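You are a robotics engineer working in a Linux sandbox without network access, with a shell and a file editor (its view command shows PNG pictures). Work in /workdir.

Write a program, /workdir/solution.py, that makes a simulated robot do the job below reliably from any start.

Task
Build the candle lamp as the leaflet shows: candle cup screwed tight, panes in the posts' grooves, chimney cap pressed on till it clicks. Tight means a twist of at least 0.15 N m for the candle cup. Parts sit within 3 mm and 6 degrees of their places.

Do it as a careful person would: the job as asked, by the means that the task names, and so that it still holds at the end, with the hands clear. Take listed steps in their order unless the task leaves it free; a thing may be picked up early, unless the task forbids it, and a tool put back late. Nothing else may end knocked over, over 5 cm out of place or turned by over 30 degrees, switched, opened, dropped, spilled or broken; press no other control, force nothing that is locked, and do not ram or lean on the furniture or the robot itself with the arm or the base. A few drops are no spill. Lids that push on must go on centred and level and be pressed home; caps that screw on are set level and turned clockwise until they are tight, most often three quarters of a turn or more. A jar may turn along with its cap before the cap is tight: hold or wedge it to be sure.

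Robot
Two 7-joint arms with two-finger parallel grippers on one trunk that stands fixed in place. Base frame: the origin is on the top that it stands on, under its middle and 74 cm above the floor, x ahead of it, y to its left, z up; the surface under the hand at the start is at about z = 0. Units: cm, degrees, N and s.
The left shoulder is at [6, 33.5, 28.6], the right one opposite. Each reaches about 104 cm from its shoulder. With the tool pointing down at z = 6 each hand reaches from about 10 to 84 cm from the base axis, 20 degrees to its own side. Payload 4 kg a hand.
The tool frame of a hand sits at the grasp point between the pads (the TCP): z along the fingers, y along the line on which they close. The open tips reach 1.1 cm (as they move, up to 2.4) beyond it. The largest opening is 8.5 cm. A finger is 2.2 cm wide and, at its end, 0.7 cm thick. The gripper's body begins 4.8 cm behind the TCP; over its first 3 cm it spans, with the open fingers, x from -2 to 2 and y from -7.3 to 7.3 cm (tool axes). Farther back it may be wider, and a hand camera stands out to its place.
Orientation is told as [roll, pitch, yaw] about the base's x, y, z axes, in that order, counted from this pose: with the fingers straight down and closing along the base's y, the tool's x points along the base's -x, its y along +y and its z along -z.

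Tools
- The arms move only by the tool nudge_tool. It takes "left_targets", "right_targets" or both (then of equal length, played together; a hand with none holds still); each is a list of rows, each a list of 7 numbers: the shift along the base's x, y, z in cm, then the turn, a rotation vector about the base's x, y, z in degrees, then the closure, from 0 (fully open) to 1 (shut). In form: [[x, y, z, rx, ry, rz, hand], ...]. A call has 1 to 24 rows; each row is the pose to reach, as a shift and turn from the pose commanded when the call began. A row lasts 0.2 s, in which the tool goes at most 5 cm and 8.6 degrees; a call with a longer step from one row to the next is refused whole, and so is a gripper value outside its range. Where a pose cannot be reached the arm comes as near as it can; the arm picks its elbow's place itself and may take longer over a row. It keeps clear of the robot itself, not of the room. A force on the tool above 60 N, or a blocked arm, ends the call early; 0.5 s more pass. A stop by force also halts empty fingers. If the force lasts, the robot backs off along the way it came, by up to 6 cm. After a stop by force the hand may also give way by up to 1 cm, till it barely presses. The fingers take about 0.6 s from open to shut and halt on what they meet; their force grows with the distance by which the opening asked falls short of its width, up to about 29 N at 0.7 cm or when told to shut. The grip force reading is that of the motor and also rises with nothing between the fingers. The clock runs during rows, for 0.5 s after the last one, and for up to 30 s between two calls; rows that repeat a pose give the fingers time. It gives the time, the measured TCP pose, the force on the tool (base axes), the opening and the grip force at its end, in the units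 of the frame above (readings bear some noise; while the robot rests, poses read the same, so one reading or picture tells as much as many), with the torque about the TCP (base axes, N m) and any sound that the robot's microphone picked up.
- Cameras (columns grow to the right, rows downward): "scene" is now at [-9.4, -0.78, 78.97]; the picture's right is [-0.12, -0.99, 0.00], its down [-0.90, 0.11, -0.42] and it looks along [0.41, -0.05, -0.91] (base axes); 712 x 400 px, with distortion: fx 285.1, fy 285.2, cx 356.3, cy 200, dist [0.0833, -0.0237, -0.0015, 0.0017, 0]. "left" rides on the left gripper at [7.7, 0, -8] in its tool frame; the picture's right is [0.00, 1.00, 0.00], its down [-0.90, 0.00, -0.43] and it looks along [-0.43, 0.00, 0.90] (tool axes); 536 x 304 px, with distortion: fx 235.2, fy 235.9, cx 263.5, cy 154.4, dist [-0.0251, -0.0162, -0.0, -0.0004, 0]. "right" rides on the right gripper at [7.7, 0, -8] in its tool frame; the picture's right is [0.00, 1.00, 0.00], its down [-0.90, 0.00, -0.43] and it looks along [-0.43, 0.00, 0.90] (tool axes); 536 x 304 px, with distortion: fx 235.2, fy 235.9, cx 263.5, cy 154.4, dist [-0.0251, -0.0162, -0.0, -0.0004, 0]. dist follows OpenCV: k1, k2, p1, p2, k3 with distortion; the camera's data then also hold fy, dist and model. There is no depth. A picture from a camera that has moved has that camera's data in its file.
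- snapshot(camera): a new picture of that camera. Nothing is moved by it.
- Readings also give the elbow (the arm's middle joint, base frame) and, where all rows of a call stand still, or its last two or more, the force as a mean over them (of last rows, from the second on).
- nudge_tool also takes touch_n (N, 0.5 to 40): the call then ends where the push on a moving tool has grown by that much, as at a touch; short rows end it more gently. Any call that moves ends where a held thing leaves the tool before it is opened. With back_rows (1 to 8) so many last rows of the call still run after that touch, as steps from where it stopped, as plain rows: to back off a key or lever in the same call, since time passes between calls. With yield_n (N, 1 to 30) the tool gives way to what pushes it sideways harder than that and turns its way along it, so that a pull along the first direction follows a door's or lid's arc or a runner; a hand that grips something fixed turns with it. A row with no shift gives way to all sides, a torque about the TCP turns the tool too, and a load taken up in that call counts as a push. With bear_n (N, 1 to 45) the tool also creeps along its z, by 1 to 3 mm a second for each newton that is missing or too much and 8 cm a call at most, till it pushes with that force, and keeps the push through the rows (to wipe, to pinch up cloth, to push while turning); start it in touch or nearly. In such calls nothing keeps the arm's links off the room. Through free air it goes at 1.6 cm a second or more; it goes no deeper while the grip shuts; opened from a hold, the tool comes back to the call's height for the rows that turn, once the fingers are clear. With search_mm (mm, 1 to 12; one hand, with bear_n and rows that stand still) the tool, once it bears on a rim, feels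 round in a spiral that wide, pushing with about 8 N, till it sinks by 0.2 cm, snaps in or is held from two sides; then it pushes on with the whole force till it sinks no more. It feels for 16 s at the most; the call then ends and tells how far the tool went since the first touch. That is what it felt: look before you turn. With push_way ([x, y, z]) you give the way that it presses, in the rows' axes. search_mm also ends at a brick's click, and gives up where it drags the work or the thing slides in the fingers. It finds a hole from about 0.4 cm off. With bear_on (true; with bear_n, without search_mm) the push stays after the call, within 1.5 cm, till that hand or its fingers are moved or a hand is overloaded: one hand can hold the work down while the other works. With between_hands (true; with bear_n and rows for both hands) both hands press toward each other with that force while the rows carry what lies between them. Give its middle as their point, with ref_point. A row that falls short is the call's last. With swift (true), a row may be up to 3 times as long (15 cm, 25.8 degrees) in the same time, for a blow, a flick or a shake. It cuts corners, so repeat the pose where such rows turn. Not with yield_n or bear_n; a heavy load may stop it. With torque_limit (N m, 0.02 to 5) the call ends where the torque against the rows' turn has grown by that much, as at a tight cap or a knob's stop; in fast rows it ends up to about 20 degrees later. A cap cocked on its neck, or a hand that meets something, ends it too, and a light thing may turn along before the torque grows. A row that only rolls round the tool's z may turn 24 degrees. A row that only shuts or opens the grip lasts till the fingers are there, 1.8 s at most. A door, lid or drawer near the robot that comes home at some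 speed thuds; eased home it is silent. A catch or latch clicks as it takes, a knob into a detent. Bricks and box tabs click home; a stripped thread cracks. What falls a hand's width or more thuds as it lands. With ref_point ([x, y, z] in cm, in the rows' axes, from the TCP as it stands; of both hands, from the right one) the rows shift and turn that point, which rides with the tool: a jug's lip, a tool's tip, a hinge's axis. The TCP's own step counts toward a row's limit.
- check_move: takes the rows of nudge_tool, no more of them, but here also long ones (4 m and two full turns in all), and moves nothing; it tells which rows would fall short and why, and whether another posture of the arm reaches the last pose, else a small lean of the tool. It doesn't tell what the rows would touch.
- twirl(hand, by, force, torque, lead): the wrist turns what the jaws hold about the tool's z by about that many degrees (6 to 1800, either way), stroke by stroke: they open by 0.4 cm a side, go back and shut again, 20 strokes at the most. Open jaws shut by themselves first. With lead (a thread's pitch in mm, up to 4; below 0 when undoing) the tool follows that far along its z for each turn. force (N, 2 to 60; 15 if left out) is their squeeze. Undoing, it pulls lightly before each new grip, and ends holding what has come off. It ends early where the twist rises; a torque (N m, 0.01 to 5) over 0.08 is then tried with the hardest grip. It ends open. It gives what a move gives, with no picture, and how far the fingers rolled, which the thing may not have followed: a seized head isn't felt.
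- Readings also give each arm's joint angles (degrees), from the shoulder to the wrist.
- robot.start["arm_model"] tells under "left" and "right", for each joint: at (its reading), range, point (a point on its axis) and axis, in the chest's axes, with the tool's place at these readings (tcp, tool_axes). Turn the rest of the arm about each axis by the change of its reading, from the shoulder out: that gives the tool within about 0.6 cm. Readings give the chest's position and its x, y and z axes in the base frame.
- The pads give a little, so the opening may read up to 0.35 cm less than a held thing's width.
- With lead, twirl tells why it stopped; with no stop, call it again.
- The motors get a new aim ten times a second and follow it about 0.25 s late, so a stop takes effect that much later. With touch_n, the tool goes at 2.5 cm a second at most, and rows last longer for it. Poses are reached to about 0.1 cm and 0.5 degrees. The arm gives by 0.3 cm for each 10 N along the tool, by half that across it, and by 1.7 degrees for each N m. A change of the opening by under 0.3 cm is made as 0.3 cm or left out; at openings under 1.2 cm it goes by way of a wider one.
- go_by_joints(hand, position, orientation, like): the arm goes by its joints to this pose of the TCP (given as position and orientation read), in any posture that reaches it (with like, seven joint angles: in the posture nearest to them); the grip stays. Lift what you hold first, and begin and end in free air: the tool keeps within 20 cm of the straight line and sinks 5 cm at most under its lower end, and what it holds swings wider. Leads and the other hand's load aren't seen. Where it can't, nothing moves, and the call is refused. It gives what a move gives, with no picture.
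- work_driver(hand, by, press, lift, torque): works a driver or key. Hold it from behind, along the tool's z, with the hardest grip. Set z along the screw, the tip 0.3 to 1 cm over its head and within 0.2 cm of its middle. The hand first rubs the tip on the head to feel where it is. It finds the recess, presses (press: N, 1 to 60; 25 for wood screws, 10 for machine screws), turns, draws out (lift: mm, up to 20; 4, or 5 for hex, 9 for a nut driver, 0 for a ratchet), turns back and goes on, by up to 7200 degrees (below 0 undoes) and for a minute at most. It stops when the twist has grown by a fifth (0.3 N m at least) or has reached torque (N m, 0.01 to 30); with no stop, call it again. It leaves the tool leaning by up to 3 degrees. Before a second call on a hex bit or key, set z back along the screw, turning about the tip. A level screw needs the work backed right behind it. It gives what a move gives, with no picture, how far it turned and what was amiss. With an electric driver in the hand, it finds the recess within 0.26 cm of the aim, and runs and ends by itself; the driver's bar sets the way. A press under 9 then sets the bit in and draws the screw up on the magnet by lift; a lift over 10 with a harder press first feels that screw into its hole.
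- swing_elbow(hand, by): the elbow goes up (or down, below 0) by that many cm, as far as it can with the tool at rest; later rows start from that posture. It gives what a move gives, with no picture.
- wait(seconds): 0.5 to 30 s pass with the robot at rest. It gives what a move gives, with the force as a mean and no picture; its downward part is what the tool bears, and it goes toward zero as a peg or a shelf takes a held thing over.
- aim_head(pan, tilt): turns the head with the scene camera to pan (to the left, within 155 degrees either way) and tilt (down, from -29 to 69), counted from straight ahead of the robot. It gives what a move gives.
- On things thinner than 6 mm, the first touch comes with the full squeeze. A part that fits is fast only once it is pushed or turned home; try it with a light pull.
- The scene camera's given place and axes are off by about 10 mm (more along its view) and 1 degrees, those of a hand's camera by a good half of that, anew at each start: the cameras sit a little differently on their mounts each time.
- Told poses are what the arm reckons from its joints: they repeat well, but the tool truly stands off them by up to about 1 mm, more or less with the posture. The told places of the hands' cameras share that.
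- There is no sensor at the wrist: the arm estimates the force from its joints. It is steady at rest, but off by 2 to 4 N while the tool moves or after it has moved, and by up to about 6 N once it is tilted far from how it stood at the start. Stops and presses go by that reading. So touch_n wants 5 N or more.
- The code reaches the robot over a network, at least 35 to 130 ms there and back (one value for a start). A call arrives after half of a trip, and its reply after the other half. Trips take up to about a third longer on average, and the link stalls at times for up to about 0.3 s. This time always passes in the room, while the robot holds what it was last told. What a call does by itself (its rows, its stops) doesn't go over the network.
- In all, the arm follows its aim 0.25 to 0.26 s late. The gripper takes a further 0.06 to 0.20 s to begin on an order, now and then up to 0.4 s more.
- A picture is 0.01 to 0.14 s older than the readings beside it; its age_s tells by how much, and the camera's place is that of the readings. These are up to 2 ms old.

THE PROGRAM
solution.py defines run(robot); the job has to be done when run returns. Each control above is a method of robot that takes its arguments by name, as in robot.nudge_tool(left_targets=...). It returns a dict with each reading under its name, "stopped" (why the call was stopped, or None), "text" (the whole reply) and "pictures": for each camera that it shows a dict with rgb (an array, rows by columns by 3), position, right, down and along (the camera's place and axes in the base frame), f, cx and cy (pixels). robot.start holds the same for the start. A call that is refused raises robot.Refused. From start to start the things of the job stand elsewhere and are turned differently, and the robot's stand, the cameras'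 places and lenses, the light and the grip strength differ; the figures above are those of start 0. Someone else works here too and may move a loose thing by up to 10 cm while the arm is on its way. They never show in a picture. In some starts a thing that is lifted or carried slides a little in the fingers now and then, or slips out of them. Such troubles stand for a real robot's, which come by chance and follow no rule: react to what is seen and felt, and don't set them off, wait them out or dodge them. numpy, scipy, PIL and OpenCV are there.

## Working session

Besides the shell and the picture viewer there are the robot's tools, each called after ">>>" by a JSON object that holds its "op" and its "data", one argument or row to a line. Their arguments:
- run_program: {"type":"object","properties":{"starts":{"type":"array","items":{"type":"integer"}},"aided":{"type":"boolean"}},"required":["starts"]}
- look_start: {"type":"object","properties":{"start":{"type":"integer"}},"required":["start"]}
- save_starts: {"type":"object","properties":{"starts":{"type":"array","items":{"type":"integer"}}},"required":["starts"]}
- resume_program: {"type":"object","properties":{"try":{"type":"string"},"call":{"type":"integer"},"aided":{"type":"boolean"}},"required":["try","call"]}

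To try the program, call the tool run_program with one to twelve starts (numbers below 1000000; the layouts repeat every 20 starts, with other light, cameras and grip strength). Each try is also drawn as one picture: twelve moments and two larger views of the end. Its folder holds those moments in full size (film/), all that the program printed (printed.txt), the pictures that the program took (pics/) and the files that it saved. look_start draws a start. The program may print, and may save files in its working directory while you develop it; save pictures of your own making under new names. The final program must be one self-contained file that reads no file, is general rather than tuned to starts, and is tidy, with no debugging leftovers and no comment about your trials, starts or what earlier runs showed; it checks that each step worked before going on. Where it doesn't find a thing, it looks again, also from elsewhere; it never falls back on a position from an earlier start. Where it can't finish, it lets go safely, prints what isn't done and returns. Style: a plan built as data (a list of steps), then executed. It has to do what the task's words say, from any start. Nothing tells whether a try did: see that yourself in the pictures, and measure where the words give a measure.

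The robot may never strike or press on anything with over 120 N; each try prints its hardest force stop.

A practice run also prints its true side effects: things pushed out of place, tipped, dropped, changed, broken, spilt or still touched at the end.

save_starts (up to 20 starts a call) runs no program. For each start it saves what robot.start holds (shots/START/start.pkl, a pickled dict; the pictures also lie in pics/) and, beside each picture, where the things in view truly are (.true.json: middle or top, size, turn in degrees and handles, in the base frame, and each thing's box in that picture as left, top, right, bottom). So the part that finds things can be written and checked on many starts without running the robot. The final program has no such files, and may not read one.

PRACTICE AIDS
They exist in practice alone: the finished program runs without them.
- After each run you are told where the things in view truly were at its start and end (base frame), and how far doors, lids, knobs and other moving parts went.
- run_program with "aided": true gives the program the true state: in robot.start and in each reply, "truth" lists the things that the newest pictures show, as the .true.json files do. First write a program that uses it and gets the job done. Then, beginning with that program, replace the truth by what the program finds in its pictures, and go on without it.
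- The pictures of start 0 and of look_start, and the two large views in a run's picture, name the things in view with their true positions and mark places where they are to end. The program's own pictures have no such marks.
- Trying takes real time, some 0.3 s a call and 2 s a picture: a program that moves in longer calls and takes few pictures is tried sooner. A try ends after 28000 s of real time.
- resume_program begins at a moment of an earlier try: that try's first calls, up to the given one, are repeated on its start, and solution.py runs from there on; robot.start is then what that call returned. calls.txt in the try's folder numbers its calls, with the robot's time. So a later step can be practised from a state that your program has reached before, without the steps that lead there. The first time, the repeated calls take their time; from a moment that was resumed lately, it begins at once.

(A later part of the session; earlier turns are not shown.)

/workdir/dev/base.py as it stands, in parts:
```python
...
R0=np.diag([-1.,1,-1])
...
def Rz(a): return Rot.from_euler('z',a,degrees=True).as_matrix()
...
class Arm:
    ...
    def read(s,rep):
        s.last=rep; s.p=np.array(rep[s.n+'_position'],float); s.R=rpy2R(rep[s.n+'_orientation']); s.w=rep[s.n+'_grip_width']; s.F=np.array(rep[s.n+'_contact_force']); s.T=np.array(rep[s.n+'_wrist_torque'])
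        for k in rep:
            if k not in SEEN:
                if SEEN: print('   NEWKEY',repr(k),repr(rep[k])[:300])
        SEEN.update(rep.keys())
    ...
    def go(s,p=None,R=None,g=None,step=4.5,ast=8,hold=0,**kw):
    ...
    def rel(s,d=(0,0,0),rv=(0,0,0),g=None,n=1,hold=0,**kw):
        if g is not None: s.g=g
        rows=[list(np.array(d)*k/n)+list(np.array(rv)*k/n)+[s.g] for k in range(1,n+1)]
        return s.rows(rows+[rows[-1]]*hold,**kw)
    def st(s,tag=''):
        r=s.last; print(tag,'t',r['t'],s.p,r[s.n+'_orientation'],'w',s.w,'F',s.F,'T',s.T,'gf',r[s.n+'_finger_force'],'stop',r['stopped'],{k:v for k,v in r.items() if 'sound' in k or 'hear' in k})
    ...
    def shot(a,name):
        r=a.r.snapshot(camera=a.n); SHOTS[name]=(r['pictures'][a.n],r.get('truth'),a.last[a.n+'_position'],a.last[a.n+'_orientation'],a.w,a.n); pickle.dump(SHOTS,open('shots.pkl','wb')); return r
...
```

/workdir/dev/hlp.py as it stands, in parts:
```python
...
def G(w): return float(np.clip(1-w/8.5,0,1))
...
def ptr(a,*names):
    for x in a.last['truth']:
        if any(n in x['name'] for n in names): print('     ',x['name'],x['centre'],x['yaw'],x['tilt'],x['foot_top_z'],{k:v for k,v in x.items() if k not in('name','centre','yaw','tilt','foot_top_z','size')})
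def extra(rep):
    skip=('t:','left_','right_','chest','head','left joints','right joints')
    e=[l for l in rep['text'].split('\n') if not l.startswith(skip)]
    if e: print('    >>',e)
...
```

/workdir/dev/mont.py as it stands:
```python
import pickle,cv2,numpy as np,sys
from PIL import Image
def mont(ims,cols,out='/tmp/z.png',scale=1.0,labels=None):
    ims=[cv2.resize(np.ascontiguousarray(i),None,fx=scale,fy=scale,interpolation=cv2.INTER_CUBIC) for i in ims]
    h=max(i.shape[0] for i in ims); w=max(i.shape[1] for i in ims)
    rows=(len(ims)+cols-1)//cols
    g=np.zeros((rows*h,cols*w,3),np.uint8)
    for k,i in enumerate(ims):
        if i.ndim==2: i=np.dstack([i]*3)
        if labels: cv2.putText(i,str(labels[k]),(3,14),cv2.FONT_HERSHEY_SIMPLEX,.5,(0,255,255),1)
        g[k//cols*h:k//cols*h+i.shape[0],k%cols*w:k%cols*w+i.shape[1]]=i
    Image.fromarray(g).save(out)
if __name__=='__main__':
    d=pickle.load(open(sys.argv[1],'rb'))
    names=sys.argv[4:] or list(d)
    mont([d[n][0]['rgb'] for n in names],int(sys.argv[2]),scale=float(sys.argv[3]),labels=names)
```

```bash
cd /workdir; grep -vE "^(right_|left_|chest|head|right joints|left joints)" runs/007_start3/printed.txt | cut -c1-250 | head -42; python3 dev/mont.py runs/007_start3/shots.pkl 3 1.2 dish_pre dish_held dish_over dish_on cupa cupb cupc cup_held cup_over
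```

```text
jump [ 37.  -7.  63. 101.   6.  82.  26.] [37.6, -9.3, 64.0, 102.1, 8.5, 82.3, 25.1] [ 0.04 -0.04  0.02] 6.7 None
jump [ 19.  20. -24.  88.   9.  73. 136.] [17.2, 20.7, -25.5, 88.3, 9.1, 73.2, 135.8] [-0.04 -0.04  0.06] 9.1 None
   NEWKEY "right joints allow a turn about the tool's z of" [360.0, -90.0]
   fine 2 [-0.01  0.04  0.05] [-0.2 -0.1  0.2]
at t 13.6 [41.29 -7.76  2.33] [-0.2, -0.1, 0.2] w 6.11 F [-1.2  1.1  0.6] T [-0.19 -0.12  0.05] gf 0.1 stop None {}
   NEWKEY 'left_mean force' [0.46, 1.1, -0.54]
   NEWKEY 'right_mean force' [-1.29, 0.88, 0.61]
grip t 15.3 [41.28 -7.75  2.32] [-0.2, -0.1, 0.2] w 4.35 F [-1.4  0.9  0.6] T [-0.17 -0.13  0.05] gf 22.6 stop None {}
lift t 16.3 [41.3  -7.78  7.38] [-0.2, -0.1, 0.2] w 4.35 F [-1.4  1.3 -0.9] T [-0.22 -0.22  0.05] gf 23.3 stop None {}
      drip dish [41.3, -7.8, 5.5] 45.0 0 [5.0, 5.9] {}
   fine 2 [ 0.07 -0.05  0.06] [ 0.3  0.2 -0.3]
 t 20.8 [29.57 -8.05  6.26] [0.3, 0.2, -0.3] w 4.35 F [-0.8  1.1  0.2] T [-0.21 -0.07  0.08] gf 22.9 stop None {}
   NEWKEY 'stopped in row 11 (right hand)' "the force on the tool changed by as much as was asked; the commanded pose now lies on the row's line, as far along as the tool got"
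down t 23.8 [29.51 -8.11  4.35] [0.3, 0.2, -0.3] w 4.35 F [-0.5  0.3  3.4] T [-0.06 -0.01  0.19] gf 22.3 stop stopped in row 11 (right hand): the force on the tool changed by as much as was asked; the commanded pose now lies on the row's line, as far
    >> ["stopped in row 11 (right hand): the force on the tool changed by as much as was asked; the commanded pose now lies on the row's line, as far along as the tool got"]
   NEWKEY 'the right tool went since the first touch' [-0.16, -0.23, -0.09]
   NEWKEY 'stops so far' '1, the hardest at 60 N'
   NEWKEY 'stopped in row 3 (right hand)' 'the force on the tool passed its limit at 60 N (the readings are from after the stop); the commanded pose is now the measured one'
search t 40.6 [29.37 -8.3   4.25] [0.3, -0.2, 0.0] w 4.35 F [-0.1  1.   0.3] T [-0.17  0.    0.05] gf 22.5 stop stopped in row 3 (right hand): the force on the tool passed its limit at 60 N (the readings are from after the stop); the commanded pose i
    >> ['the right tool went since the first touch: [-0.16, -0.23, -0.09]', 'stops so far: 1, the hardest at 60 N', 'stopped in row 3 (right hand): the force on the tool passed its limit at 60 N (the readings are from after the stop); the commanded p
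      lamp foot [29.3, -8.2, 1.7] -91.0 0 [0.0, 3.3] {}
      drip dish [29.4, -8.3, 2.5] 45.0 0 [2.0, 2.9] {}
jump [106. -10.  36. 121.   7.  68. 107.] [101.8, -12.1, 32.9, 122.7, 7.2, 67.5, 107.8] [-0.02 -0.05 -0.05] 4.4 None
cupa [ 16.71 -13.1    5.74] [ 16.71 -13.     5.8 ] [54.8, 22.9, -8.2, 144.9, 13.9, 12.9, 103.7]
jump [ -6.  10. -52. 113. -10.  79. 137.] [-5.8, 11.0, -51.2, 111.8, -9.0, 78.8, 137.0] [-0.04  0.03 -0.02] 3.0 None
cupb [ 18.07 -13.1    4.52] [ 18.12 -13.1    4.54] [12.2, 41.5, -36.4, 129.6, 11.2, 34.0, 125.0]
jump [  7.   7. -82. 116.  17.  81.  24.] [11.6, 9.2, -77.6, 115.2, 18.8, 81.1, 23.7] [ 0.02 -0.07 -0.01] 6.5 None
cupc [ 14.97 -13.74   6.23] [ 14.94 -13.73   6.2 ] [46.5, 39.2, -49.2, 134.8, 50.8, 50.8, -17.5]
jump [104. -12.  30. 121.   6.  70.  83.] [102.6, -13.4, 28.7, 121.8, 6.7, 70.1, 83.0] [0.06 0.   0.02] 5.5 None
   NEWKEY 'right hand out of reach, approached as far as the arm can' 'row 2 (row 2: joint 4 at its end (1 is at the shoulder); short by 2.1 cm and 0.0 degrees)'
SHORT [ 14.6  -13.1    3.68] [ 14.66 -12.86   5.73] ight_contact_force: [-0.7, 0.7, 2.4]
right hand out of reach, approached as far as the arm can: row 2 (row 2: joint 4 at its end (1 is at the shoulder); short by 2.1 cm and 0.0 degrees)
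stops so far: 1, the hardest at 60 N
SHORT [ 14.6  -13.1    3.68] [ 14.77 -12.75   4.77] ight_contact_force: [-1.1, 0.4, 1.9]
right hand out of reach, approached as far as the arm can: row 1 (row 1: joint 4 at its end (1 is at the shoulder); short by 1.2 cm and 1.0 degrees)
stops so far: 1, the hardest at 60 N
SHORT [ 14.6  -13.1    3.68] [ 14.75 -12.76   4.5 ] ht_contact_force: [-1.6, 0.3, 1.2]
right hand out of reach, approached as far as the arm can: row 1 (row 1: joint 4 at its end (1 is at the shoulder); short by 0.9 cm and 1.0 degrees)
stops so far: 1, the hardest at 60 N
   fine 2 [0.15 0.34 0.82] [-0.6   0.11 -0.1 ]
at t 86.1 [ 14.75 -12.76   4.5 ] [-0.6, -0.1, -20.1] w 4.29 F [-1.6  0.3  1.2] T [-0.17 -0.32  0.18] gf 0.1 stop None {}
grip t 87.3 [ 14.75 -12.77   4.5 ] [-0.6, -0.1, -20.1] w 2.62 F [-1.6  0.4  1.4] T [-0.14 -0.32  0.17] gf 22.4 stop None {}
```

View /tmp/z.png

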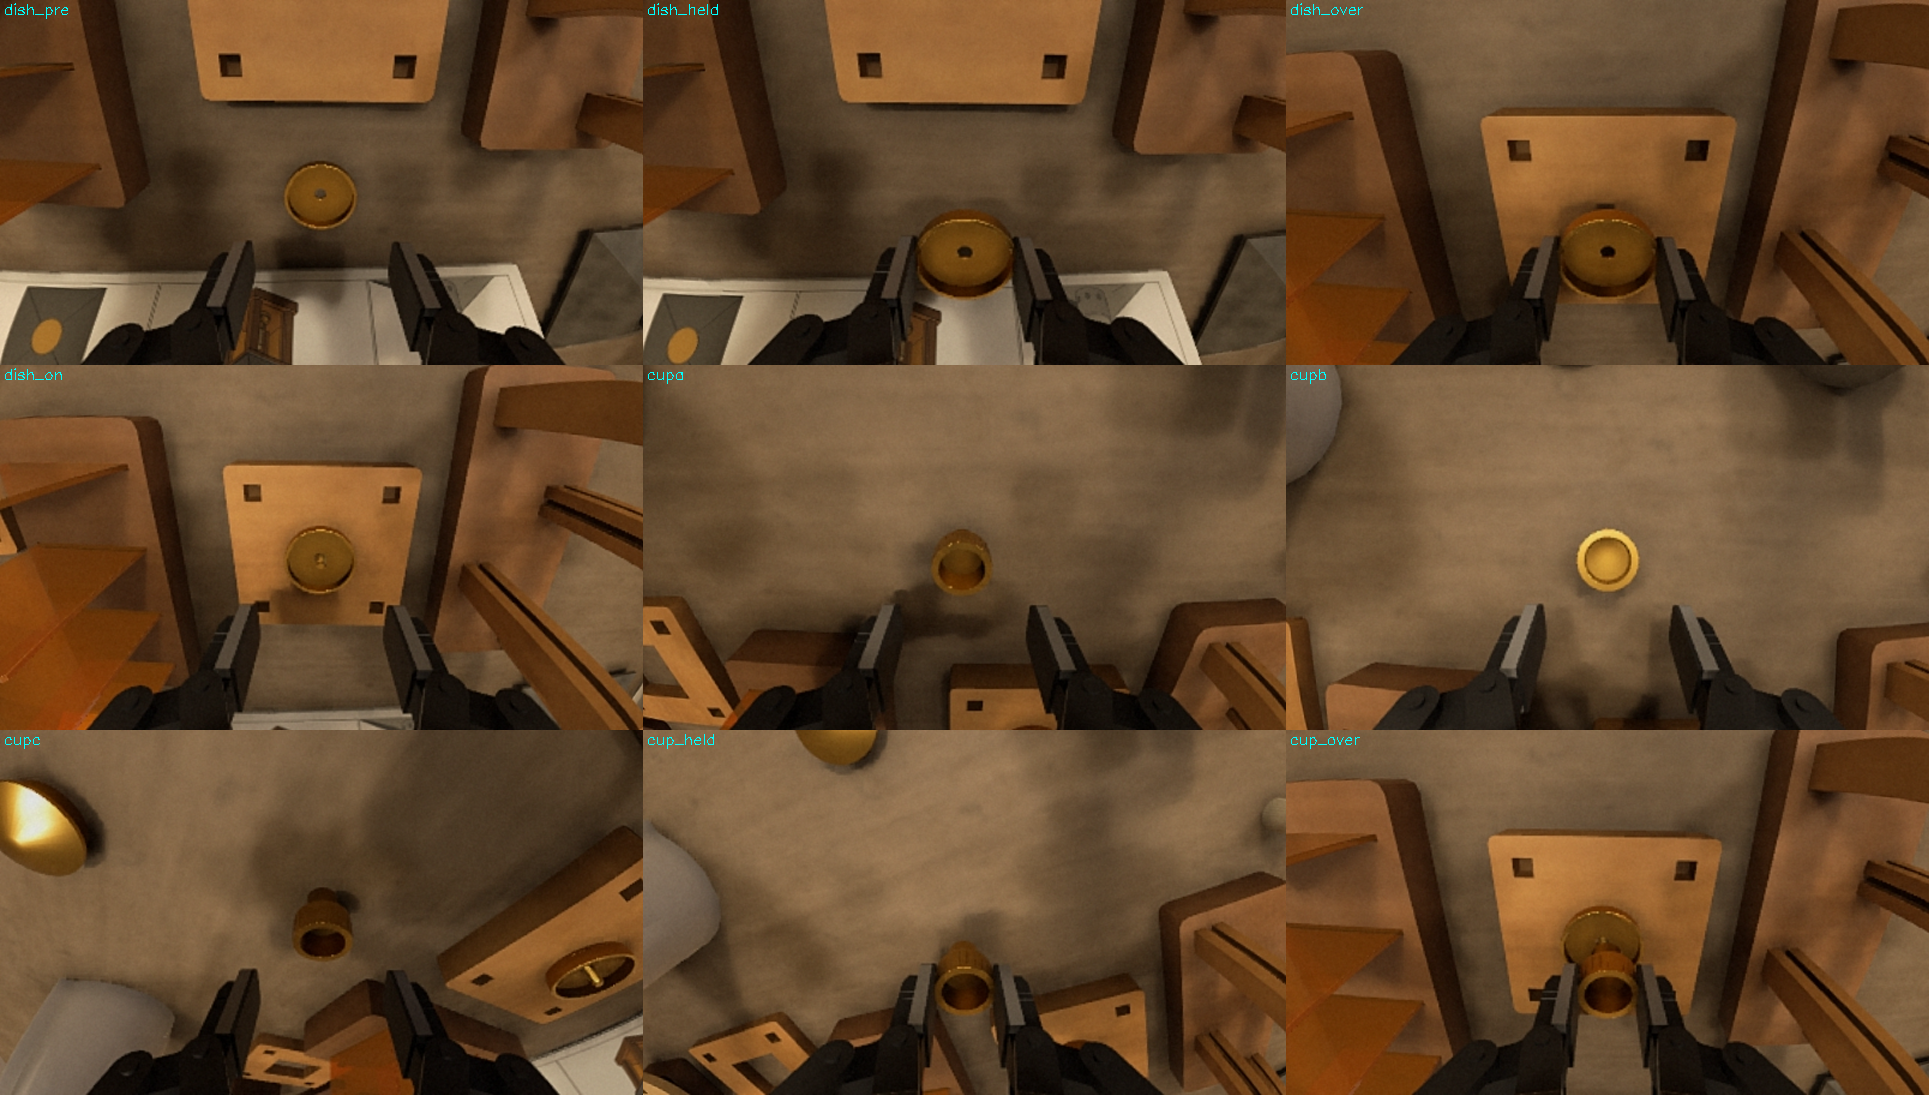

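```bash
cd /workdir/dev && tail -3 ../runs/007_start3/calls.txt; cat > t2.py <<'E'
def run(robot):
    A=Arm(robot,'right'); A.st(); ptr(A,'cup','foot','dish')
    for k in range(8):
        A.rel(g=G(3.6)); p=A.p.copy()
        A.go(p,Rz(40)@R0); 
        A.rel(g=1.); A.st('grip')
        rep=A.rel((0,0,0),(0,0,-80),n=16,torque_limit=.3,bear_n=10); A.st('turn'); extra(rep); ptr(A,'cup','foot','dish')
        rep=robot.wait(seconds=.5); A.read(rep); A.st('wait')
    A.rel(g=G(3.6)); A.rel((0,0,6),n=2); A.shot('x')
E
cat base.py kin.py hlp.py t2.py > ../solution.py
```

```text
50 95.2 s nudge_tool
51 101.4 s nudge_tool
52 101.5 s snapshot
```

>>> {"op": "resume_program", "data": {
  "try": "007_start3",
  "call": 51,
  "aided": true
}}

```text
start 3: the program ran to its end; ended at 188 s after 43 calls; force stops 1, the hardest at 60 N; side effects: none; picture: runs/008_start3/film.png
truly, at the start (base frame, cm): lamp foot middle [29.5, -8.0, 1.7], turned -90.0 degrees; drip dish middle [41.3, -7.8, 0.5], turned 45.0 degrees; lamp candle middle [14.7, 7.8, 2.5], turned 40.0 degrees; grooved post middle [20.4, 1.6, 8.2], turned 92.0 degrees; grooved post middle [25.3, 5.7, 8.2], turned -178.0 degrees; grooved post middle [30.4, 1.9, 8.2], turned 92.0 degrees; grooved post middle [35.3, 6.0, 8.2], turned 92.0 degrees; amber pane middle [23.2, -22.4, 6.9], turned -93.0 degrees; amber pane middle [28.4, -22.6, 6.9], turned -93.0 degrees; amber pane middle [33.2, -22.9, 6.9], turned -93.0 degrees; amber pane middle [38.2, -23.1, 6.9], turned -93.0 degrees; lamp top frame middle [24.3, -36.0, 0.6], turned -176.0 degrees; lamp roof middle [49.3, 17.5, 3.3], turned -86.0 degrees; candle cup middle [14.6, -13.1, 1.5], turned 79.0 degrees; chimney cap middle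 [1.9, -15.2, 1.1], turned 82.0 degrees; lamp leaflet middle [57.4, -13.9, 13.3], turned -87.0 degrees
truly, at the end (base frame, cm): lamp foot middle [29.3, -8.1, 1.7], turned -91.0 degrees; drip dish middle [29.2, -8.2, 2.5], turned 146.0 degrees; lamp candle middle [14.7, 7.8, 2.5], turned 40.0 degrees; grooved post middle [20.4, 1.6, 8.2], turned 92.0 degrees; grooved post middle [25.3, 5.7, 8.2], turned -178.0 degrees; grooved post middle [30.4, 1.9, 8.2], turned 92.0 degrees; grooved post middle [35.3, 6.0, 8.2], turned 92.0 degrees; amber pane middle [23.2, -22.4, 6.9], turned -93.0 degrees; amber pane middle [28.4, -22.6, 6.9], turned -93.0 degrees; amber pane middle [33.2, -22.9, 6.9], turned -93.0 degrees; amber pane middle [38.2, -23.1, 6.9], turned -93.0 degrees; lamp top frame middle [24.3, -36.0, 0.6], turned -176.0 degrees; lamp roof middle [49.3, 17.5, 3.3], turned -86.0 degrees; candle cup middle [29.3, -8.1, 3.8], turned -164.0 degrees; chimney cap middle [1.9, -15.2, 1.1], turned 82.0 degrees; post holder middle [27.9, 3.8, 1.2], turned -88.0 degrees
0 0 [2.0, 2.9] {}
      candle cup [29.4, -8.0, 3.9] 154.0 0 [2.4, 5.4] {}
wait t 141.8 [29.16 -7.85  5.38] [-0.1, 0.2, -40.0] w 2.59 F [-1.8  5.9  8.6] T [-0.16 -0.11  0.12] gf 22.6 stop None {}
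grip t 147.4 [29.23 -8.14  5.28] [-0.1, -0.2, 40.0] w 2.62 F [0.6 0.4 8.6] T [-0.1  -0.19  0.02] gf 23.0 stop None {}
turn t 152.0 [29.21 -7.94  5.29] [0.0, 0.3, -39.9] w 2.62 F [-0.6  5.6 10. ] T [-0.12 -0.25  0.02] gf 23.1 stop None {}
    >> ['stops so far: 1, the hardest at 60 N']
      lamp foot [29.3, -8.1, 1.7] -91.0 0 [0.0, 3.3] {}
      drip dish [29.4, -8.0, 2.5] 47.0 0 [2.0, 2.9] {}
      candle cup [29.3, -8.1, 3.9] 74.0 0 [2.4, 5.4] {}
wait t 153.1 [29.21 -7.94  5.29] [0.0, 0.3, -40.0] w 2.62 F [-0.9  5.2 10.1] T [-0.13 -0.27  0.03] gf 23.1 stop None {}
grip t 159.1 [29.15 -8.08  5.28] [0.0, -0.5, 39.7] w 2.62 F [-1.1  1.3 12.7] T [-0.34 -0.13  0.14] gf 22.6 stop None {}
turn t 162.8 [29.16 -7.92  5.28] [-0.1, -0.1, -39.8] w 2.62 F [1.  3.9 6.6] T [ 0.08 -0.17  0.07] gf 22.8 stop None {}
    >> ['stops so far: 1, the hardest at 60 N']
      lamp foot [29.3, -8.0, 1.7] -91.0 0 [0.0, 3.3] {}
      drip dish [29.4, -8.1, 2.5] 99.0 0 [2.0, 2.9] {}
      candle cup [29.3, -8.0, 3.9] -4.0 0 [2.4, 5.4] {}
wait t 163.9 [29.16 -7.93  5.28] [-0.1, -0.1, -39.8] w 2.62 F [0.9 3.7 6.7] T [ 0.07 -0.15  0.06] gf 23.0 stop None {}
grip t 169.2 [29.15 -8.1   5.3 ] [0.0, -0.5, 39.3] w 2.59 F [ 0.1  1.4 10.5] T [-0.1   0.01  0.04] gf 22.8 stop None {}
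turn t 174.2 [29.2  -7.98  5.28] [0.0, 0.0, -40.5] w 2.59 F [-0.7  2.9  8. ] T [-0.03 -0.12 -0.03] gf 23.3 stop None {}
    >> ['stops so far: 1, the hardest at 60 N']
      lamp foot [29.3, -8.1, 1.7] -91.0 0 [0.0, 3.3] {}
      drip dish [29.2, -8.0, 2.5] 96.0 0 [2.0, 2.9] {}
      candle cup [29.3, -8.1, 3.8] -84.0 0 [2.3, 5.3] {}
wait t 175.3 [29.2  -7.98  5.28] [0.0, -0.1, -40.5] w 2.59 F [-0.9  2.8  7.8] T [-0.03 -0.14 -0.01] gf 22.6 stop None {}
grip t 181.0 [29.17 -8.12  5.26] [-0.1, -0.3, 40.0] w 2.69 F [-1.5  2.   8.4] T [-0.29 -0.07  0.12] gf 22.4 stop None {}
turn t 184.8 [29.19 -7.99  5.29] [0.1, -0.3, -40.1] w 2.69 F [-1.1  3.1 10.4] T [-0.11 -0.27  0.12] gf 23.3 stop None {}
    >> ['stops so far: 1, the hardest at 60 N']
      lamp foot [29.3, -8.1, 1.7] -91.0 0 [0.0, 3.3] {}
      drip dish [29.2, -8.1, 2.5] 146.0 0 [2.0, 2.9] {}
      candle cup [29.3, -8.1, 3.8] -164.0 0 [2.3, 5.3] {}
wait t 185.9 [29.19 -8.    5.29] [0.1, -0.3, -40.1] w 2.69 F [-1.3  2.9 10.2] T [-0.09 -0.26  0.1 ] gf 22.5 stop None {}
```

```bash
cd /workdir; grep -vE "^(right_|left_|chest|head|right joints|left joints|    >> \['stops so far: 1, the hardest at 60 N'\]$)" runs/008_start3/printed.txt | cut -c1-200 | head -30; tail -3 runs/008_start3/calls.txt
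```

```text
 t 101.4 [29.13 -8.18  6.76] [-0.2, -0.1, -0.2] w 2.59 F [-1.3  1.5  2.1] T [-0.27 -0.14  0.15] gf 22.5 stop stopped in row 3 (right hand): it sank and bears again, or is held from two sides; the comm
      lamp foot [29.1, -8.2, 1.7] -91.0 0 [0.0, 3.3] {}
      drip dish [29.2, -8.2, 2.5] 45.0 0 [2.0, 2.9] {}
      candle cup [29.1, -8.2, 4.0] 105.0 0 [2.5, 5.5] {}
grip t 105.2 [29.16 -8.21  6.79] [0.1, 0.0, 40.2] w 2.69 F [-1.4  1.2  0.6] T [-0.18 -0.23  0.08] gf 22.4 stop None {}
turn t 109.8 [29.18 -8.2   6.53] [0.1, 0.0, -40.0] w 2.59 F [-2.9  0.2 10.8] T [-0.23 -0.35  0.12] gf 23.4 stop None {}
      lamp foot [29.2, -8.2, 1.7] -91.0 0 [0.0, 3.3] {}
      drip dish [29.2, -8.2, 2.5] 45.0 0 [2.0, 2.9] {}
      candle cup [29.2, -8.2, 4.0] 34.0 0 [2.5, 5.5] {}
wait t 110.9 [29.18 -8.2   6.53] [0.1, 0.0, -40.0] w 2.59 F [-2.8  0.3 10.6] T [-0.24 -0.35  0.11] gf 22.4 stop None {}
grip t 116.3 [29.13 -8.22  6.25] [0.0, -0.1, 40.2] w 2.69 F [-0.5 -0.2  1.7] T [-0.13 -0.25  0.14] gf 22.9 stop None {}
turn t 120.1 [29.13 -8.16  6.22] [0.1, 0.0, -40.0] w 2.69 F [-1.4  0.6  7.7] T [-0.05 -0.11  0.06] gf 22.8 stop None {}
      lamp foot [29.1, -8.2, 1.7] -91.0 0 [0.0, 3.3] {}
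      drip dish [29.2, -8.2, 2.5] 45.0 0 [2.0, 2.9] {}
      candle cup [29.1, -8.2, 4.0] -47.0 0 [2.5, 5.5] {}
wait t 121.2 [29.13 -8.16  6.22] [0.1, 0.0, -40.0] w 2.69 F [-1.6  0.4  7.5] T [-0.04 -0.11  0.05] gf 22.6 stop None {}
grip t 127.0 [29.07 -8.19  5.82] [0.1, 0.0, 40.0] w 2.69 F [-1.6  1.5  0.2] T [-0.16 -0.17  0.13] gf 22.7 stop None {}
turn t 130.8 [29.18 -7.84  5.8 ] [0.5, -0.1, -39.7] w 2.69 F [-0.9  7.2  8.9] T [-0.07 -0.09  0.07] gf 22.2 stop None {}
      lamp foot [29.6, -8.2, 1.7] -91.0 0 [0.0, 3.3] {}
      drip dish [29.6, -8.2, 2.5] 45.0 0 [2.0, 2.9] {}
      candle cup [29.6, -8.2, 3.9] -126.0 0 [2.4, 5.4] {}
wait t 131.9 [29.18 -7.86  5.8 ] [0.5, -0.1, -39.8] w 2.69 F [-1.   6.7  8.8] T [-0.08 -0.1   0.05] gf 22.7 stop None {}
grip t 136.9 [29.13 -8.18  5.42] [-0.3, 0.1, 39.7] w 2.59 F [-0.8 -1.2  2.4] T [-0.01 -0.31  0.2 ] gf 23.4 stop None {}
turn t 140.7 [29.15 -7.83  5.38] [-0.1, 0.2, -40.0] w 2.59 F [-1.7  6.2  8.5] T [-0.16 -0.1   0.11] gf 23.0 stop None {}
      lamp foot [29.4, -8.0, 1.7] -91.0 0 [0.0, 3.3] {}
      drip dish [29.4, -8.0, 2.5] 45.0 0 [2.0, 2.9] {}
      candle cup [29.4, -8.0, 3.9] 154.0 0 [2.4, 5.4] {}
wait t 141.8 [29.16 -7.85  5.38] [-0.1, 0.2, -40.0] w 2.59 F [-1.8  5.9  8.6] T [-0.16 -0.11  0.12] gf 22.6 stop None {}
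grip t 147.4 [29.23 -8.14  5.28] [-0.1, -0.2, 40.0] w 2.62 F [0.6 0.4 8.6] T [-0.1  -0.19  0.02] gf 23.0 stop None {}
turn t 152.0 [29.21 -7.94  5.29] [0.0, 0.3, -39.9] w 2.62 F [-0.6  5.6 10. ] T [-0.12 -0.25  0.02] gf 23.1 stop None {}
92 187.3 s nudge_tool
93 188.3 s nudge_tool
94 188.4 s snapshot
```

```bash
cd /workdir/dev && cat > t2.py <<'E'
def run(robot):
    A=Arm(robot,'right'); A.st(); ptr(A,'cup','foot','dish')
    P=np.array([29.3,-8.1,6.0])
    lim=.3
    for k in range(9):
        A.go(P,Rz(45)@R0,g=G(3.5),ast=8.5)
        A.rel(g=1.); A.st('grip')
        rep=A.rel((0,0,0),(0,0,-90),n=12,torque_limit=lim,bear_n=15); A.st('turn'); extra(rep); ptr(A,'cup','foot')
        if rep['stopped']: lim+=.15
        A.rel((0,0,.4),g=G(3.5))
    A.rel(g=G(3.6)); A.rel((0,0,6),n=2); A.shot('x')
E
cat base.py kin.py hlp.py t2.py > ../solution.py
```

```text
(no output)
```

>>> {"op": "resume_program", "data": {
  "try": "008_start3",
  "call": 92,
  "aided": true
}}

```text
start 3: the program ran to its end; ended at 262 s after 39 calls; force stops 0; side effects: none; picture: runs/009_start3/film.png
truly, at the start (base frame, cm): lamp foot middle [29.5, -8.0, 1.7], turned -90.0 degrees; drip dish middle [41.3, -7.8, 0.5], turned 45.0 degrees; lamp candle middle [14.7, 7.8, 2.5], turned 40.0 degrees; grooved post middle [20.4, 1.6, 8.2], turned 92.0 degrees; grooved post middle [25.3, 5.7, 8.2], turned -178.0 degrees; grooved post middle [30.4, 1.9, 8.2], turned 92.0 degrees; grooved post middle [35.3, 6.0, 8.2], turned 92.0 degrees; amber pane middle [23.2, -22.4, 6.9], turned -93.0 degrees; amber pane middle [28.4, -22.6, 6.9], turned -93.0 degrees; amber pane middle [33.2, -22.9, 6.9], turned -93.0 degrees; amber pane middle [38.2, -23.1, 6.9], turned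 -93.0 degrees; lamp top frame middle [24.3, -36.0, 0.6], turned -176.0 degrees; lamp roof middle [49.3, 17.5, 3.3], turned -86.0 degrees; candle cup middle [14.6, -13.1, 1.5], turned 79.0 degrees; chimney cap middle [1.9, -15.2, 1.1], turned 82.0 degrees; lamp leaflet middle [57.4, -13.9, 13.3], turned -87.0 degrees
truly, at the end (base frame, cm): lamp foot middle [29.1, -7.9, 1.7], turned -95.0 degrees; drip dish middle [29.1, -7.8, 2.4], turned 143.0 degrees; lamp candle middle [14.7, 7.8, 2.5], turned 40.0 degrees; grooved post middle [20.4, 1.6, 8.2], turned 92.0 degrees; grooved post middle [25.3, 5.7, 8.2], turned -178.0 degrees; grooved post middle [30.4, 1.9, 8.2], turned 92.0 degrees; grooved post middle [35.3, 6.0, 8.2], turned 92.0 degrees; amber pane middle [23.2, -22.4, 6.9], turned -93.0 degrees; amber pane middle [28.4, -22.6, 6.9], turned -93.0 degrees; amber pane middle [33.2, -22.9, 6.9], turned -93.0 degrees; amber pane middle [38.2, -23.1, 6.9], turned -93.0 degrees; lamp top frame middle [24.3, -36.0, 0.6], turned -176.0 degrees; lamp roof middle [49.3, 17.5, 3.3], turned -86.0 degrees; candle cup middle [29.1, -7.9, 3.7], turned 33.0 degrees; chimney cap middle [1.9, -15.2, 1.1], turned 82.0 degrees; post holder middle [27.9, 3.8, 1.2], turned -88.0 degrees
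1.5 16. ] T [-0.12 -0.07  0.31] gf 22.3 stop None {}
    >> ['stops so far: 1, the hardest at 60 N']
      lamp foot [29.3, -8.1, 1.6] -91.0 0 [0.0, 3.3] {}
      candle cup [29.3, -8.1, 3.7] 120.0 0 [2.2, 5.2] {}
grip t 232.0 [29.26 -8.05  6.01] [0.0, -0.4, 45.1] w 2.59 F [1.3 0.3 0.7] T [-0.06  0.13  0.06] gf 23.2 stop None {}
   NEWKEY 'stopped in row 4 (right hand)' 'the torque grew by the amount asked; the commanded pose is now the measured one'
turn t 233.9 [29.25 -8.02  5.96] [-0.2, -0.3, 23.2] w 2.62 F [-1.2  2.2  1.9] T [-0.32 -0.18  0.06] gf 22.9 stop stopped in row 4 (right hand): the torque grew by the amount asked; the commanded pose is now the measured one {}
    >> ['stops so far: 1, the hardest at 60 N', 'stopped in row 4 (right hand): the torque grew by the amount asked; the commanded pose is now the measured one']
      lamp foot [29.2, -8.0, 1.7] -89.0 0 [0.0, 3.3] {}
      candle cup [29.2, -8.0, 3.7] 100.0 0 [2.2, 5.2] {}
grip t 237.8 [29.37 -8.16  5.97] [0.1, 0.0, 44.8] w 2.69 F [1.2 0.1 2.1] T [-0.31  0.02  0.09] gf 22.7 stop None {}
   NEWKEY 'stopped in row 10 (right hand)' 'the torque grew by the amount asked; the commanded pose is now the measured one'
turn t 240.7 [29.44 -8.25  5.29] [0.0, -0.8, -15.0] w 2.59 F [-1.8  0.6  2.3] T [-0.04 -0.1   0.24] gf 22.5 stop stopped in row 10 (right hand): the torque grew by the amount asked; the commanded pose is now the measured one {}
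    >> ['stops so far: 1, the hardest at 60 N', 'stopped in row 10 (right hand): the torque grew by the amount asked; the commanded pose is now the measured one']
      lamp foot [29.2, -8.2, 1.7] -84.0 0 [0.0, 3.3] {}
      candle cup [29.2, -8.2, 3.7] 90.0 0 [2.2, 5.2] {}
grip t 245.2 [29.34 -8.11  6.  ] [0.2, -0.2, 44.9] w 2.59 F [-0.8  1.   2.9] T [-0.02 -0.1   0.09] gf 22.8 stop None {}
turn t 250.2 [29.44 -8.4   5.26] [0.1, -0.4, -44.2] w 2.59 F [-0.7 -4.7 16. ] T [-0.55 -0.28  0.49] gf 23.3 stop None {}
    >> ['stops so far: 1, the hardest at 60 N']
      lamp foot [29.0, -8.0, 1.6] -88.0 0 [0.0, 3.3] {}
      candle cup [29.0, -8.0, 3.7] 61.0 0 [2.2, 5.2] {}
grip t 255.4 [29.32 -8.09  5.98] [0.2, -0.1, 45.2] w 2.59 F [-0.3  0.8  1.7] T [0.09 0.   0.26] gf 22.6 stop None {}
turn t 258.9 [29.47 -8.25  5.26] [0.2, -0.8, -44.4] w 2.59 F [ 0.2 -3.3 16.6] T [-0.19 -0.11  0.54] gf 22.8 stop None {}
    >> ['stops so far: 1, the hardest at 60 N']
      lamp foot [29.1, -7.9, 1.6] -95.0 0 [0.0, 3.3] {}
      candle cup [29.1, -7.9, 3.7] 33.0 0 [2.2, 5.2] {}
```

```bash
cd /workdir; grep -vE "^(right_|left_|chest|head|right joints|left joints|    >> \['stops so far: 1, the hardest at 60 N'\]$)" runs/009_start3/printed.txt | cut -c1-260 | head -30
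```

```text
 t 187.3 [29.18 -8.02  5.27] [0.1, -0.3, -40.1] w 3.68 F [-0.7  1.3  0.8] T [-0.17 -0.11  0.14] gf 0.1 stop None {}
      lamp foot [29.3, -8.1, 1.7] -91.0 0 [0.0, 3.3] {}
      drip dish [29.2, -8.2, 2.5] 146.0 0 [2.0, 2.9] {}
      candle cup [29.3, -8.1, 3.8] -164.0 0 [2.3, 5.3] {}
grip t 191.1 [29.22 -8.24  5.56] [0.0, 0.0, 44.8] w 2.69 F [-0.8  2.6  2.6] T [-0.23 -0.02  0.12] gf 22.6 stop None {}
turn t 194.1 [29.28 -8.1   5.28] [0.1, 0.0, -44.9] w 2.62 F [-1.9  3.  17.1] T [-0.42 -0.17  0.16] gf 22.5 stop None {}
      lamp foot [29.3, -8.2, 1.6] -91.0 0 [0.0, 3.3] {}
      candle cup [29.3, -8.2, 3.8] 111.0 0 [2.3, 5.3] {}
grip t 199.4 [29.31 -8.07  5.93] [0.0, -0.2, 44.6] w 2.69 F [-1.   0.2  1.9] T [-0.1  -0.28  0.18] gf 22.5 stop None {}
turn t 202.4 [29.34 -8.13  5.88] [0.0, -0.1, -45.0] w 2.69 F [-0.9 -3.  14.4] T [-0.1   0.15  0.12] gf 22.7 stop None {}
      lamp foot [29.3, -8.1, 1.7] -91.0 0 [0.0, 3.3] {}
      candle cup [29.3, -8.1, 3.8] 22.0 0 [2.3, 5.3] {}
grip t 207.6 [29.28 -8.12  5.98] [0.3, 0.2, 45.4] w 2.69 F [-2.1  1.1  1.1] T [-0.11 -0.18  0.19] gf 22.5 stop None {}
turn t 210.6 [29.26 -8.07  5.85] [0.3, 0.3, -44.7] w 2.69 F [-2.5 -0.9 16.8] T [-0.07 -0.24  0.28] gf 22.8 stop None {}
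      lamp foot [29.3, -8.1, 1.6] -91.0 0 [0.0, 3.3] {}
      candle cup [29.3, -8.1, 3.7] -67.0 0 [2.2, 5.2] {}
grip t 216.1 [29.28 -8.12  5.95] [0.3, -0.3, 44.8] w 2.69 F [-1.   1.4  0.8] T [ 0.03 -0.1   0.13] gf 22.5 stop None {}
turn t 219.1 [29.3  -8.09  5.86] [0.2, -0.3, -44.8] w 2.62 F [-1.5  0.7 13.8] T [-0.05  0.01  0.17] gf 23.0 stop None {}
      lamp foot [29.3, -8.1, 1.7] -91.0 0 [0.0, 3.3] {}
      candle cup [29.3, -8.1, 3.7] -155.0 0 [2.2, 5.2] {}
grip t 224.2 [29.31 -8.08  6.  ] [-0.1, 0.2, 45.0] w 2.62 F [-2.1 -0.1  0.3] T [ 0.05 -0.44  0.15] gf 22.6 stop None {}
turn t 227.2 [29.34 -8.09  5.76] [-0.2, 0.1, -44.9] w 2.59 F [-2.2 -1.5 16. ] T [-0.12 -0.07  0.31] gf 22.3 stop None {}
      lamp foot [29.3, -8.1, 1.6] -91.0 0 [0.0, 3.3] {}
      candle cup [29.3, -8.1, 3.7] 120.0 0 [2.2, 5.2] {}
grip t 232.0 [29.26 -8.05  6.01] [0.0, -0.4, 45.1] w 2.59 F [1.3 0.3 0.7] T [-0.06  0.13  0.06] gf 23.2 stop None {}
   NEWKEY 'stopped in row 4 (right hand)' 'the torque grew by the amount asked; the commanded pose is now the measured one'
turn t 233.9 [29.25 -8.02  5.96] [-0.2, -0.3, 23.2] w 2.62 F [-1.2  2.2  1.9] T [-0.32 -0.18  0.06] gf 22.9 stop stopped in row 4 (right hand): the torque grew by the amount asked; the commanded pose is now the measured one {}
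    >> ['stops so far: 1, the hardest at 60 N', 'stopped in row 4 (right hand): the torque grew by the amount asked; the commanded pose is now the measured one']
      lamp foot [29.2, -8.0, 1.7] -89.0 0 [0.0, 3.3] {}
      candle cup [29.2, -8.0, 3.7] 100.0 0 [2.2, 5.2] {}
```

```bash
cd /workdir/dev && cat > t3.py <<'E'
def run(robot):
    A=Arm(robot,'right')
    A.go([30,-4,26],Rz(-30)@R0)
    P=np.array([30,-4,26.]); R=Rz(-30)@R0
    def mv(d,rv=(0,0,0),n=1,hold=0,**kw):
        nonlocal P,R
        A.rel(d,rv,n=n,hold=hold,**kw); P=P+d; R=Rot.from_rotvec(rv,degrees=True).as_matrix()@R
        e=A.p-P; r=Rot.from_matrix(A.R@R.T).as_rotvec(degrees=True); t=e+12*(A.R[:,2]-R[:,2])
        print(np.array(d),np.array(rv),'| e',e,'r',r,'tip',t,'F',A.F,A.last['right_joint angles'],A.last['t'])
    for k in range(2): mv((0,0,0))
    for k in range(5): mv((0,0,-.5))
    for k in range(6): mv((.03,0,0))
    for k in range(6): mv((-.03,0,0))
    for k in range(4): mv((0,.04,0))
    for k in range(4): mv((0,-.04,0))
    for k in range(3): mv((0,.1,-.5))
    for k in range(3): mv((.05,-.1,-.5))
    for k in range(4): mv((0,0,0),(.1,0,0))
    for k in range(4): mv((0,0,0),(-.1,0,0))
    for k in range(3): mv((0,0,.5))
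    for k in range(3): mv((0,0,-1),n=4)
    for k in range(3): mv((0,0,-1),n=4,touch_n=6)
E
cat base.py kin.py hlp.py t3.py > ../solution.py
```

```text
(no output)
```

>>> {"op": "run_program", "data": {
  "starts": [1]
}}

```text
start 1: the program ran to its end; ended at 45 s after 51 calls; force stops 0; side effects: none; picture: runs/010_start1/film.png
truly, at the start (base frame, cm): lamp foot middle [29.5, 0.6, 1.7], turned -90.0 degrees; drip dish middle [43.1, 9.2, 0.5], turned -94.0 degrees; lamp candle middle [42.7, 1.4, 2.5], turned 77.0 degrees; grooved post middle [18.2, 12.5, 8.2], turned 92.0 degrees; grooved post middle [23.1, 16.7, 8.2], turned -178.0 degrees; grooved post middle [28.2, 12.8, 8.2], turned 92.0 degrees; grooved post middle [33.1, 17.0, 8.2], turned 92.0 degrees; amber pane middle [23.9, -11.3, 6.9], turned -90.0 degrees; amber pane middle [29.1, -11.3, 6.9], turned -90.0 degrees; amber pane middle [33.9, -11.3, 6.9], turned -90.0 degrees; amber pane middle [38.9, -11.3, 6.9], turned -90.0 degrees; lamp top frame middle [9.3, -12.1, 0.6], turned 80.0 degrees; lamp roof middle [39.9, 27.6, 3.3], turned 179.0 degrees; candle cup middle [45.1, -9.6, 1.5], turned 118.0 degrees; chimney cap middle [12.9, -0.3, 1.1], turned -134.0 degrees; fondue leaflet middle [49.5, 58.0, 13.3], turned -90.0 degrees
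truly, at the end (base frame, cm): lamp foot middle [29.5, 0.6, 1.7], turned -90.0 degrees; drip dish middle [43.1, 9.2, 0.5], turned -94.0 degrees; lamp candle middle [42.7, 1.4, 2.5], turned 77.0 degrees; grooved post middle [18.2, 12.5, 8.2], turned 92.0 degrees; grooved post middle [23.1, 16.7, 8.2], turned -178.0 degrees; grooved post middle [28.2, 12.8, 8.2], turned 92.0 degrees; grooved post middle [33.1, 17.0, 8.2], turned 92.0 degrees; amber pane middle [23.9, -11.3, 6.9], turned -90.0 degrees; amber pane middle [29.1, -11.3, 6.9], turned -90.0 degrees; amber pane middle [33.9, -11.3, 6.9], turned -90.0 degrees; amber pane middle [38.9, -11.3, 6.9], turned -90.0 degrees; lamp top frame middle [9.3, -12.1, 0.6], turned 80.0 degrees; lamp roof middle [39.9, 27.6, 3.3], turned 179.0 degrees; candle cup middle [45.1, -9.6, 1.5], turned 118.0 degrees; chimney cap middle [12.9, -0.3, 1.1], turned -134.0 degrees; pane holder middle [31.5, -11.3, 1.4], turned -90.0 degrees
[-0.01 -0.03  0.06] r [-0.29  0.05  0.1 ] tip [-0.02 -0.09  0.06] F [-1.1  0.3  2.9] [47.9, 16.1, -2.6, 107.7, 0.8, 56.2, 99.3] 29.5
[0 0 0] [0.1 0.  0. ] | e [-0.01  0.02 -0.03] r [ 0.15 -0.03  0.1 ] tip [-0.    0.05 -0.03] F [-1.   0.2  2.8] [47.7, 16.0, -2.7, 108.2, 0.5, 55.5, 99.6] 30.3
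[0 0 0] [0.1 0.  0. ] | e [-0.01  0.01 -0.03] r [ 0.05 -0.03  0.2 ] tip [-0.    0.02 -0.03] F [-0.9  0.4  2.7] [47.7, 16.0, -2.7, 108.2, 0.5, 55.5, 99.6] 31.1
[0 0 0] [-0.1  0.   0. ] | e [-0.01  0.01 -0.03] r [ 0.15 -0.03  0.2 ] tip [-0.    0.04 -0.03] F [-0.9  0.4  2.8] [47.7, 16.0, -2.7, 108.2, 0.5, 55.5, 99.6] 31.9
[0 0 0] [-0.1  0.   0. ] | e [-0.01  0.01 -0.03] r [ 0.25 -0.03  0.2 ] tip [-0.    0.06 -0.03] F [-0.9  0.4  2.8] [47.7, 16.0, -2.7, 108.2, 0.5, 55.5, 99.6] 32.7
[0 0 0] [-0.1  0.   0. ] | e [-0.02 -0.01 -0.04] r [-0.19  0.05  0.2 ] tip [-0.03 -0.05 -0.04] F [-1.1  0.8  2.4] [47.9, 16.2, -2.6, 107.8, 0.9, 56.1, 99.2] 33.5
[0 0 0] [-0.1  0.   0. ] | e [-0.01  0.02 -0.04] r [-0.09  0.05  0.1 ] tip [-0.02  0.   -0.04] F [-1.1  0.8  2.4] [47.9, 16.3, -2.6, 107.8, 0.9, 56.1, 99.2] 34.3
[0.  0.  0.5] [0 0 0] | e [-0.    0.03 -0.02] r [ 0.  -0.   0.2] tip [-0.    0.03 -0.02] F [-0.9  0.4  1.7] [47.9, 15.8, -2.7, 107.2, 0.8, 57.0, 99.2] 35.1
[0.  0.  0.5] [0 0 0] | e [-0.01 -0.01  0.01] r [ 0.  -0.   0.2] tip [-0.01 -0.01  0.01] F [ 0.3 -0.4  1.8] [47.8, 15.4, -2.8, 106.7, 0.8, 58.0, 99.2] 35.9
[0.  0.  0.5] [0 0 0] | e [-0.01  0.01  0.02] r [ 0.  -0.   0.2] tip [-0.01  0.01  0.02] F [-1.   0.4  0.9] [47.8, 15.0, -2.8, 106.1, 0.8, 58.9, 99.2] 36.7
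[ 0  0 -1] [0 0 0] | e [-0.01  0.   -0.02] r [-0.09  0.05  0.2 ] tip [-0.02 -0.02 -0.02] F [-0.5  1.   2. ] [47.7, 15.9, -2.9, 107.2, 0.9, 57.1, 99.1] 38.1
[ 0  0 -1] [0 0 0] | e [-0.    0.03  0.02] r [-0.09  0.05  0.2 ] tip [-0.01  0.01  0.02] F [-0.1  1.7  0.4] [47.6, 16.7, -3.0, 108.2, 1.0, 55.2, 99.0] 39.5
[ 0  0 -1] [0 0 0] | e [-0.01  0.02 -0.06] r [-0.09  0.05  0.2 ] tip [-0.02  0.   -0.06] F [-1.4  1.9  2.6] [47.6, 17.6, -3.1, 109.2, 1.1, 53.4, 98.9] 40.9
[ 0  0 -1] [0 0 0] | e [ 0.02 -0.02  0.  ] r [-0.09  0.05  0.2 ] tip [ 0.01 -0.04  0.  ] F [-0.9  1.1  0.4] [47.5, 18.4, -3.2, 110.2, 1.3, 51.5, 98.9] 42.3
[ 0  0 -1] [0 0 0] | e [0.01 0.01 0.04] r [-0.09  0.05  0.1 ] tip [-0.   -0.01  0.04] F [-1.2 -0.7  0.7] [49.2, 19.2, -1.0, 111.1, 0.4, 49.8, 99.7] 43.7
[ 0  0 -1] [0 0 0] | e [ 0.01  0.05 -0.02] r [-0.09  0.05  0.2 ] tip [-0.    0.03 -0.02] F [-0.7  1.3  2.8] [49.2, 20.3, -1.1, 111.9, 0.5, 47.9, 99.6] 45.1
```

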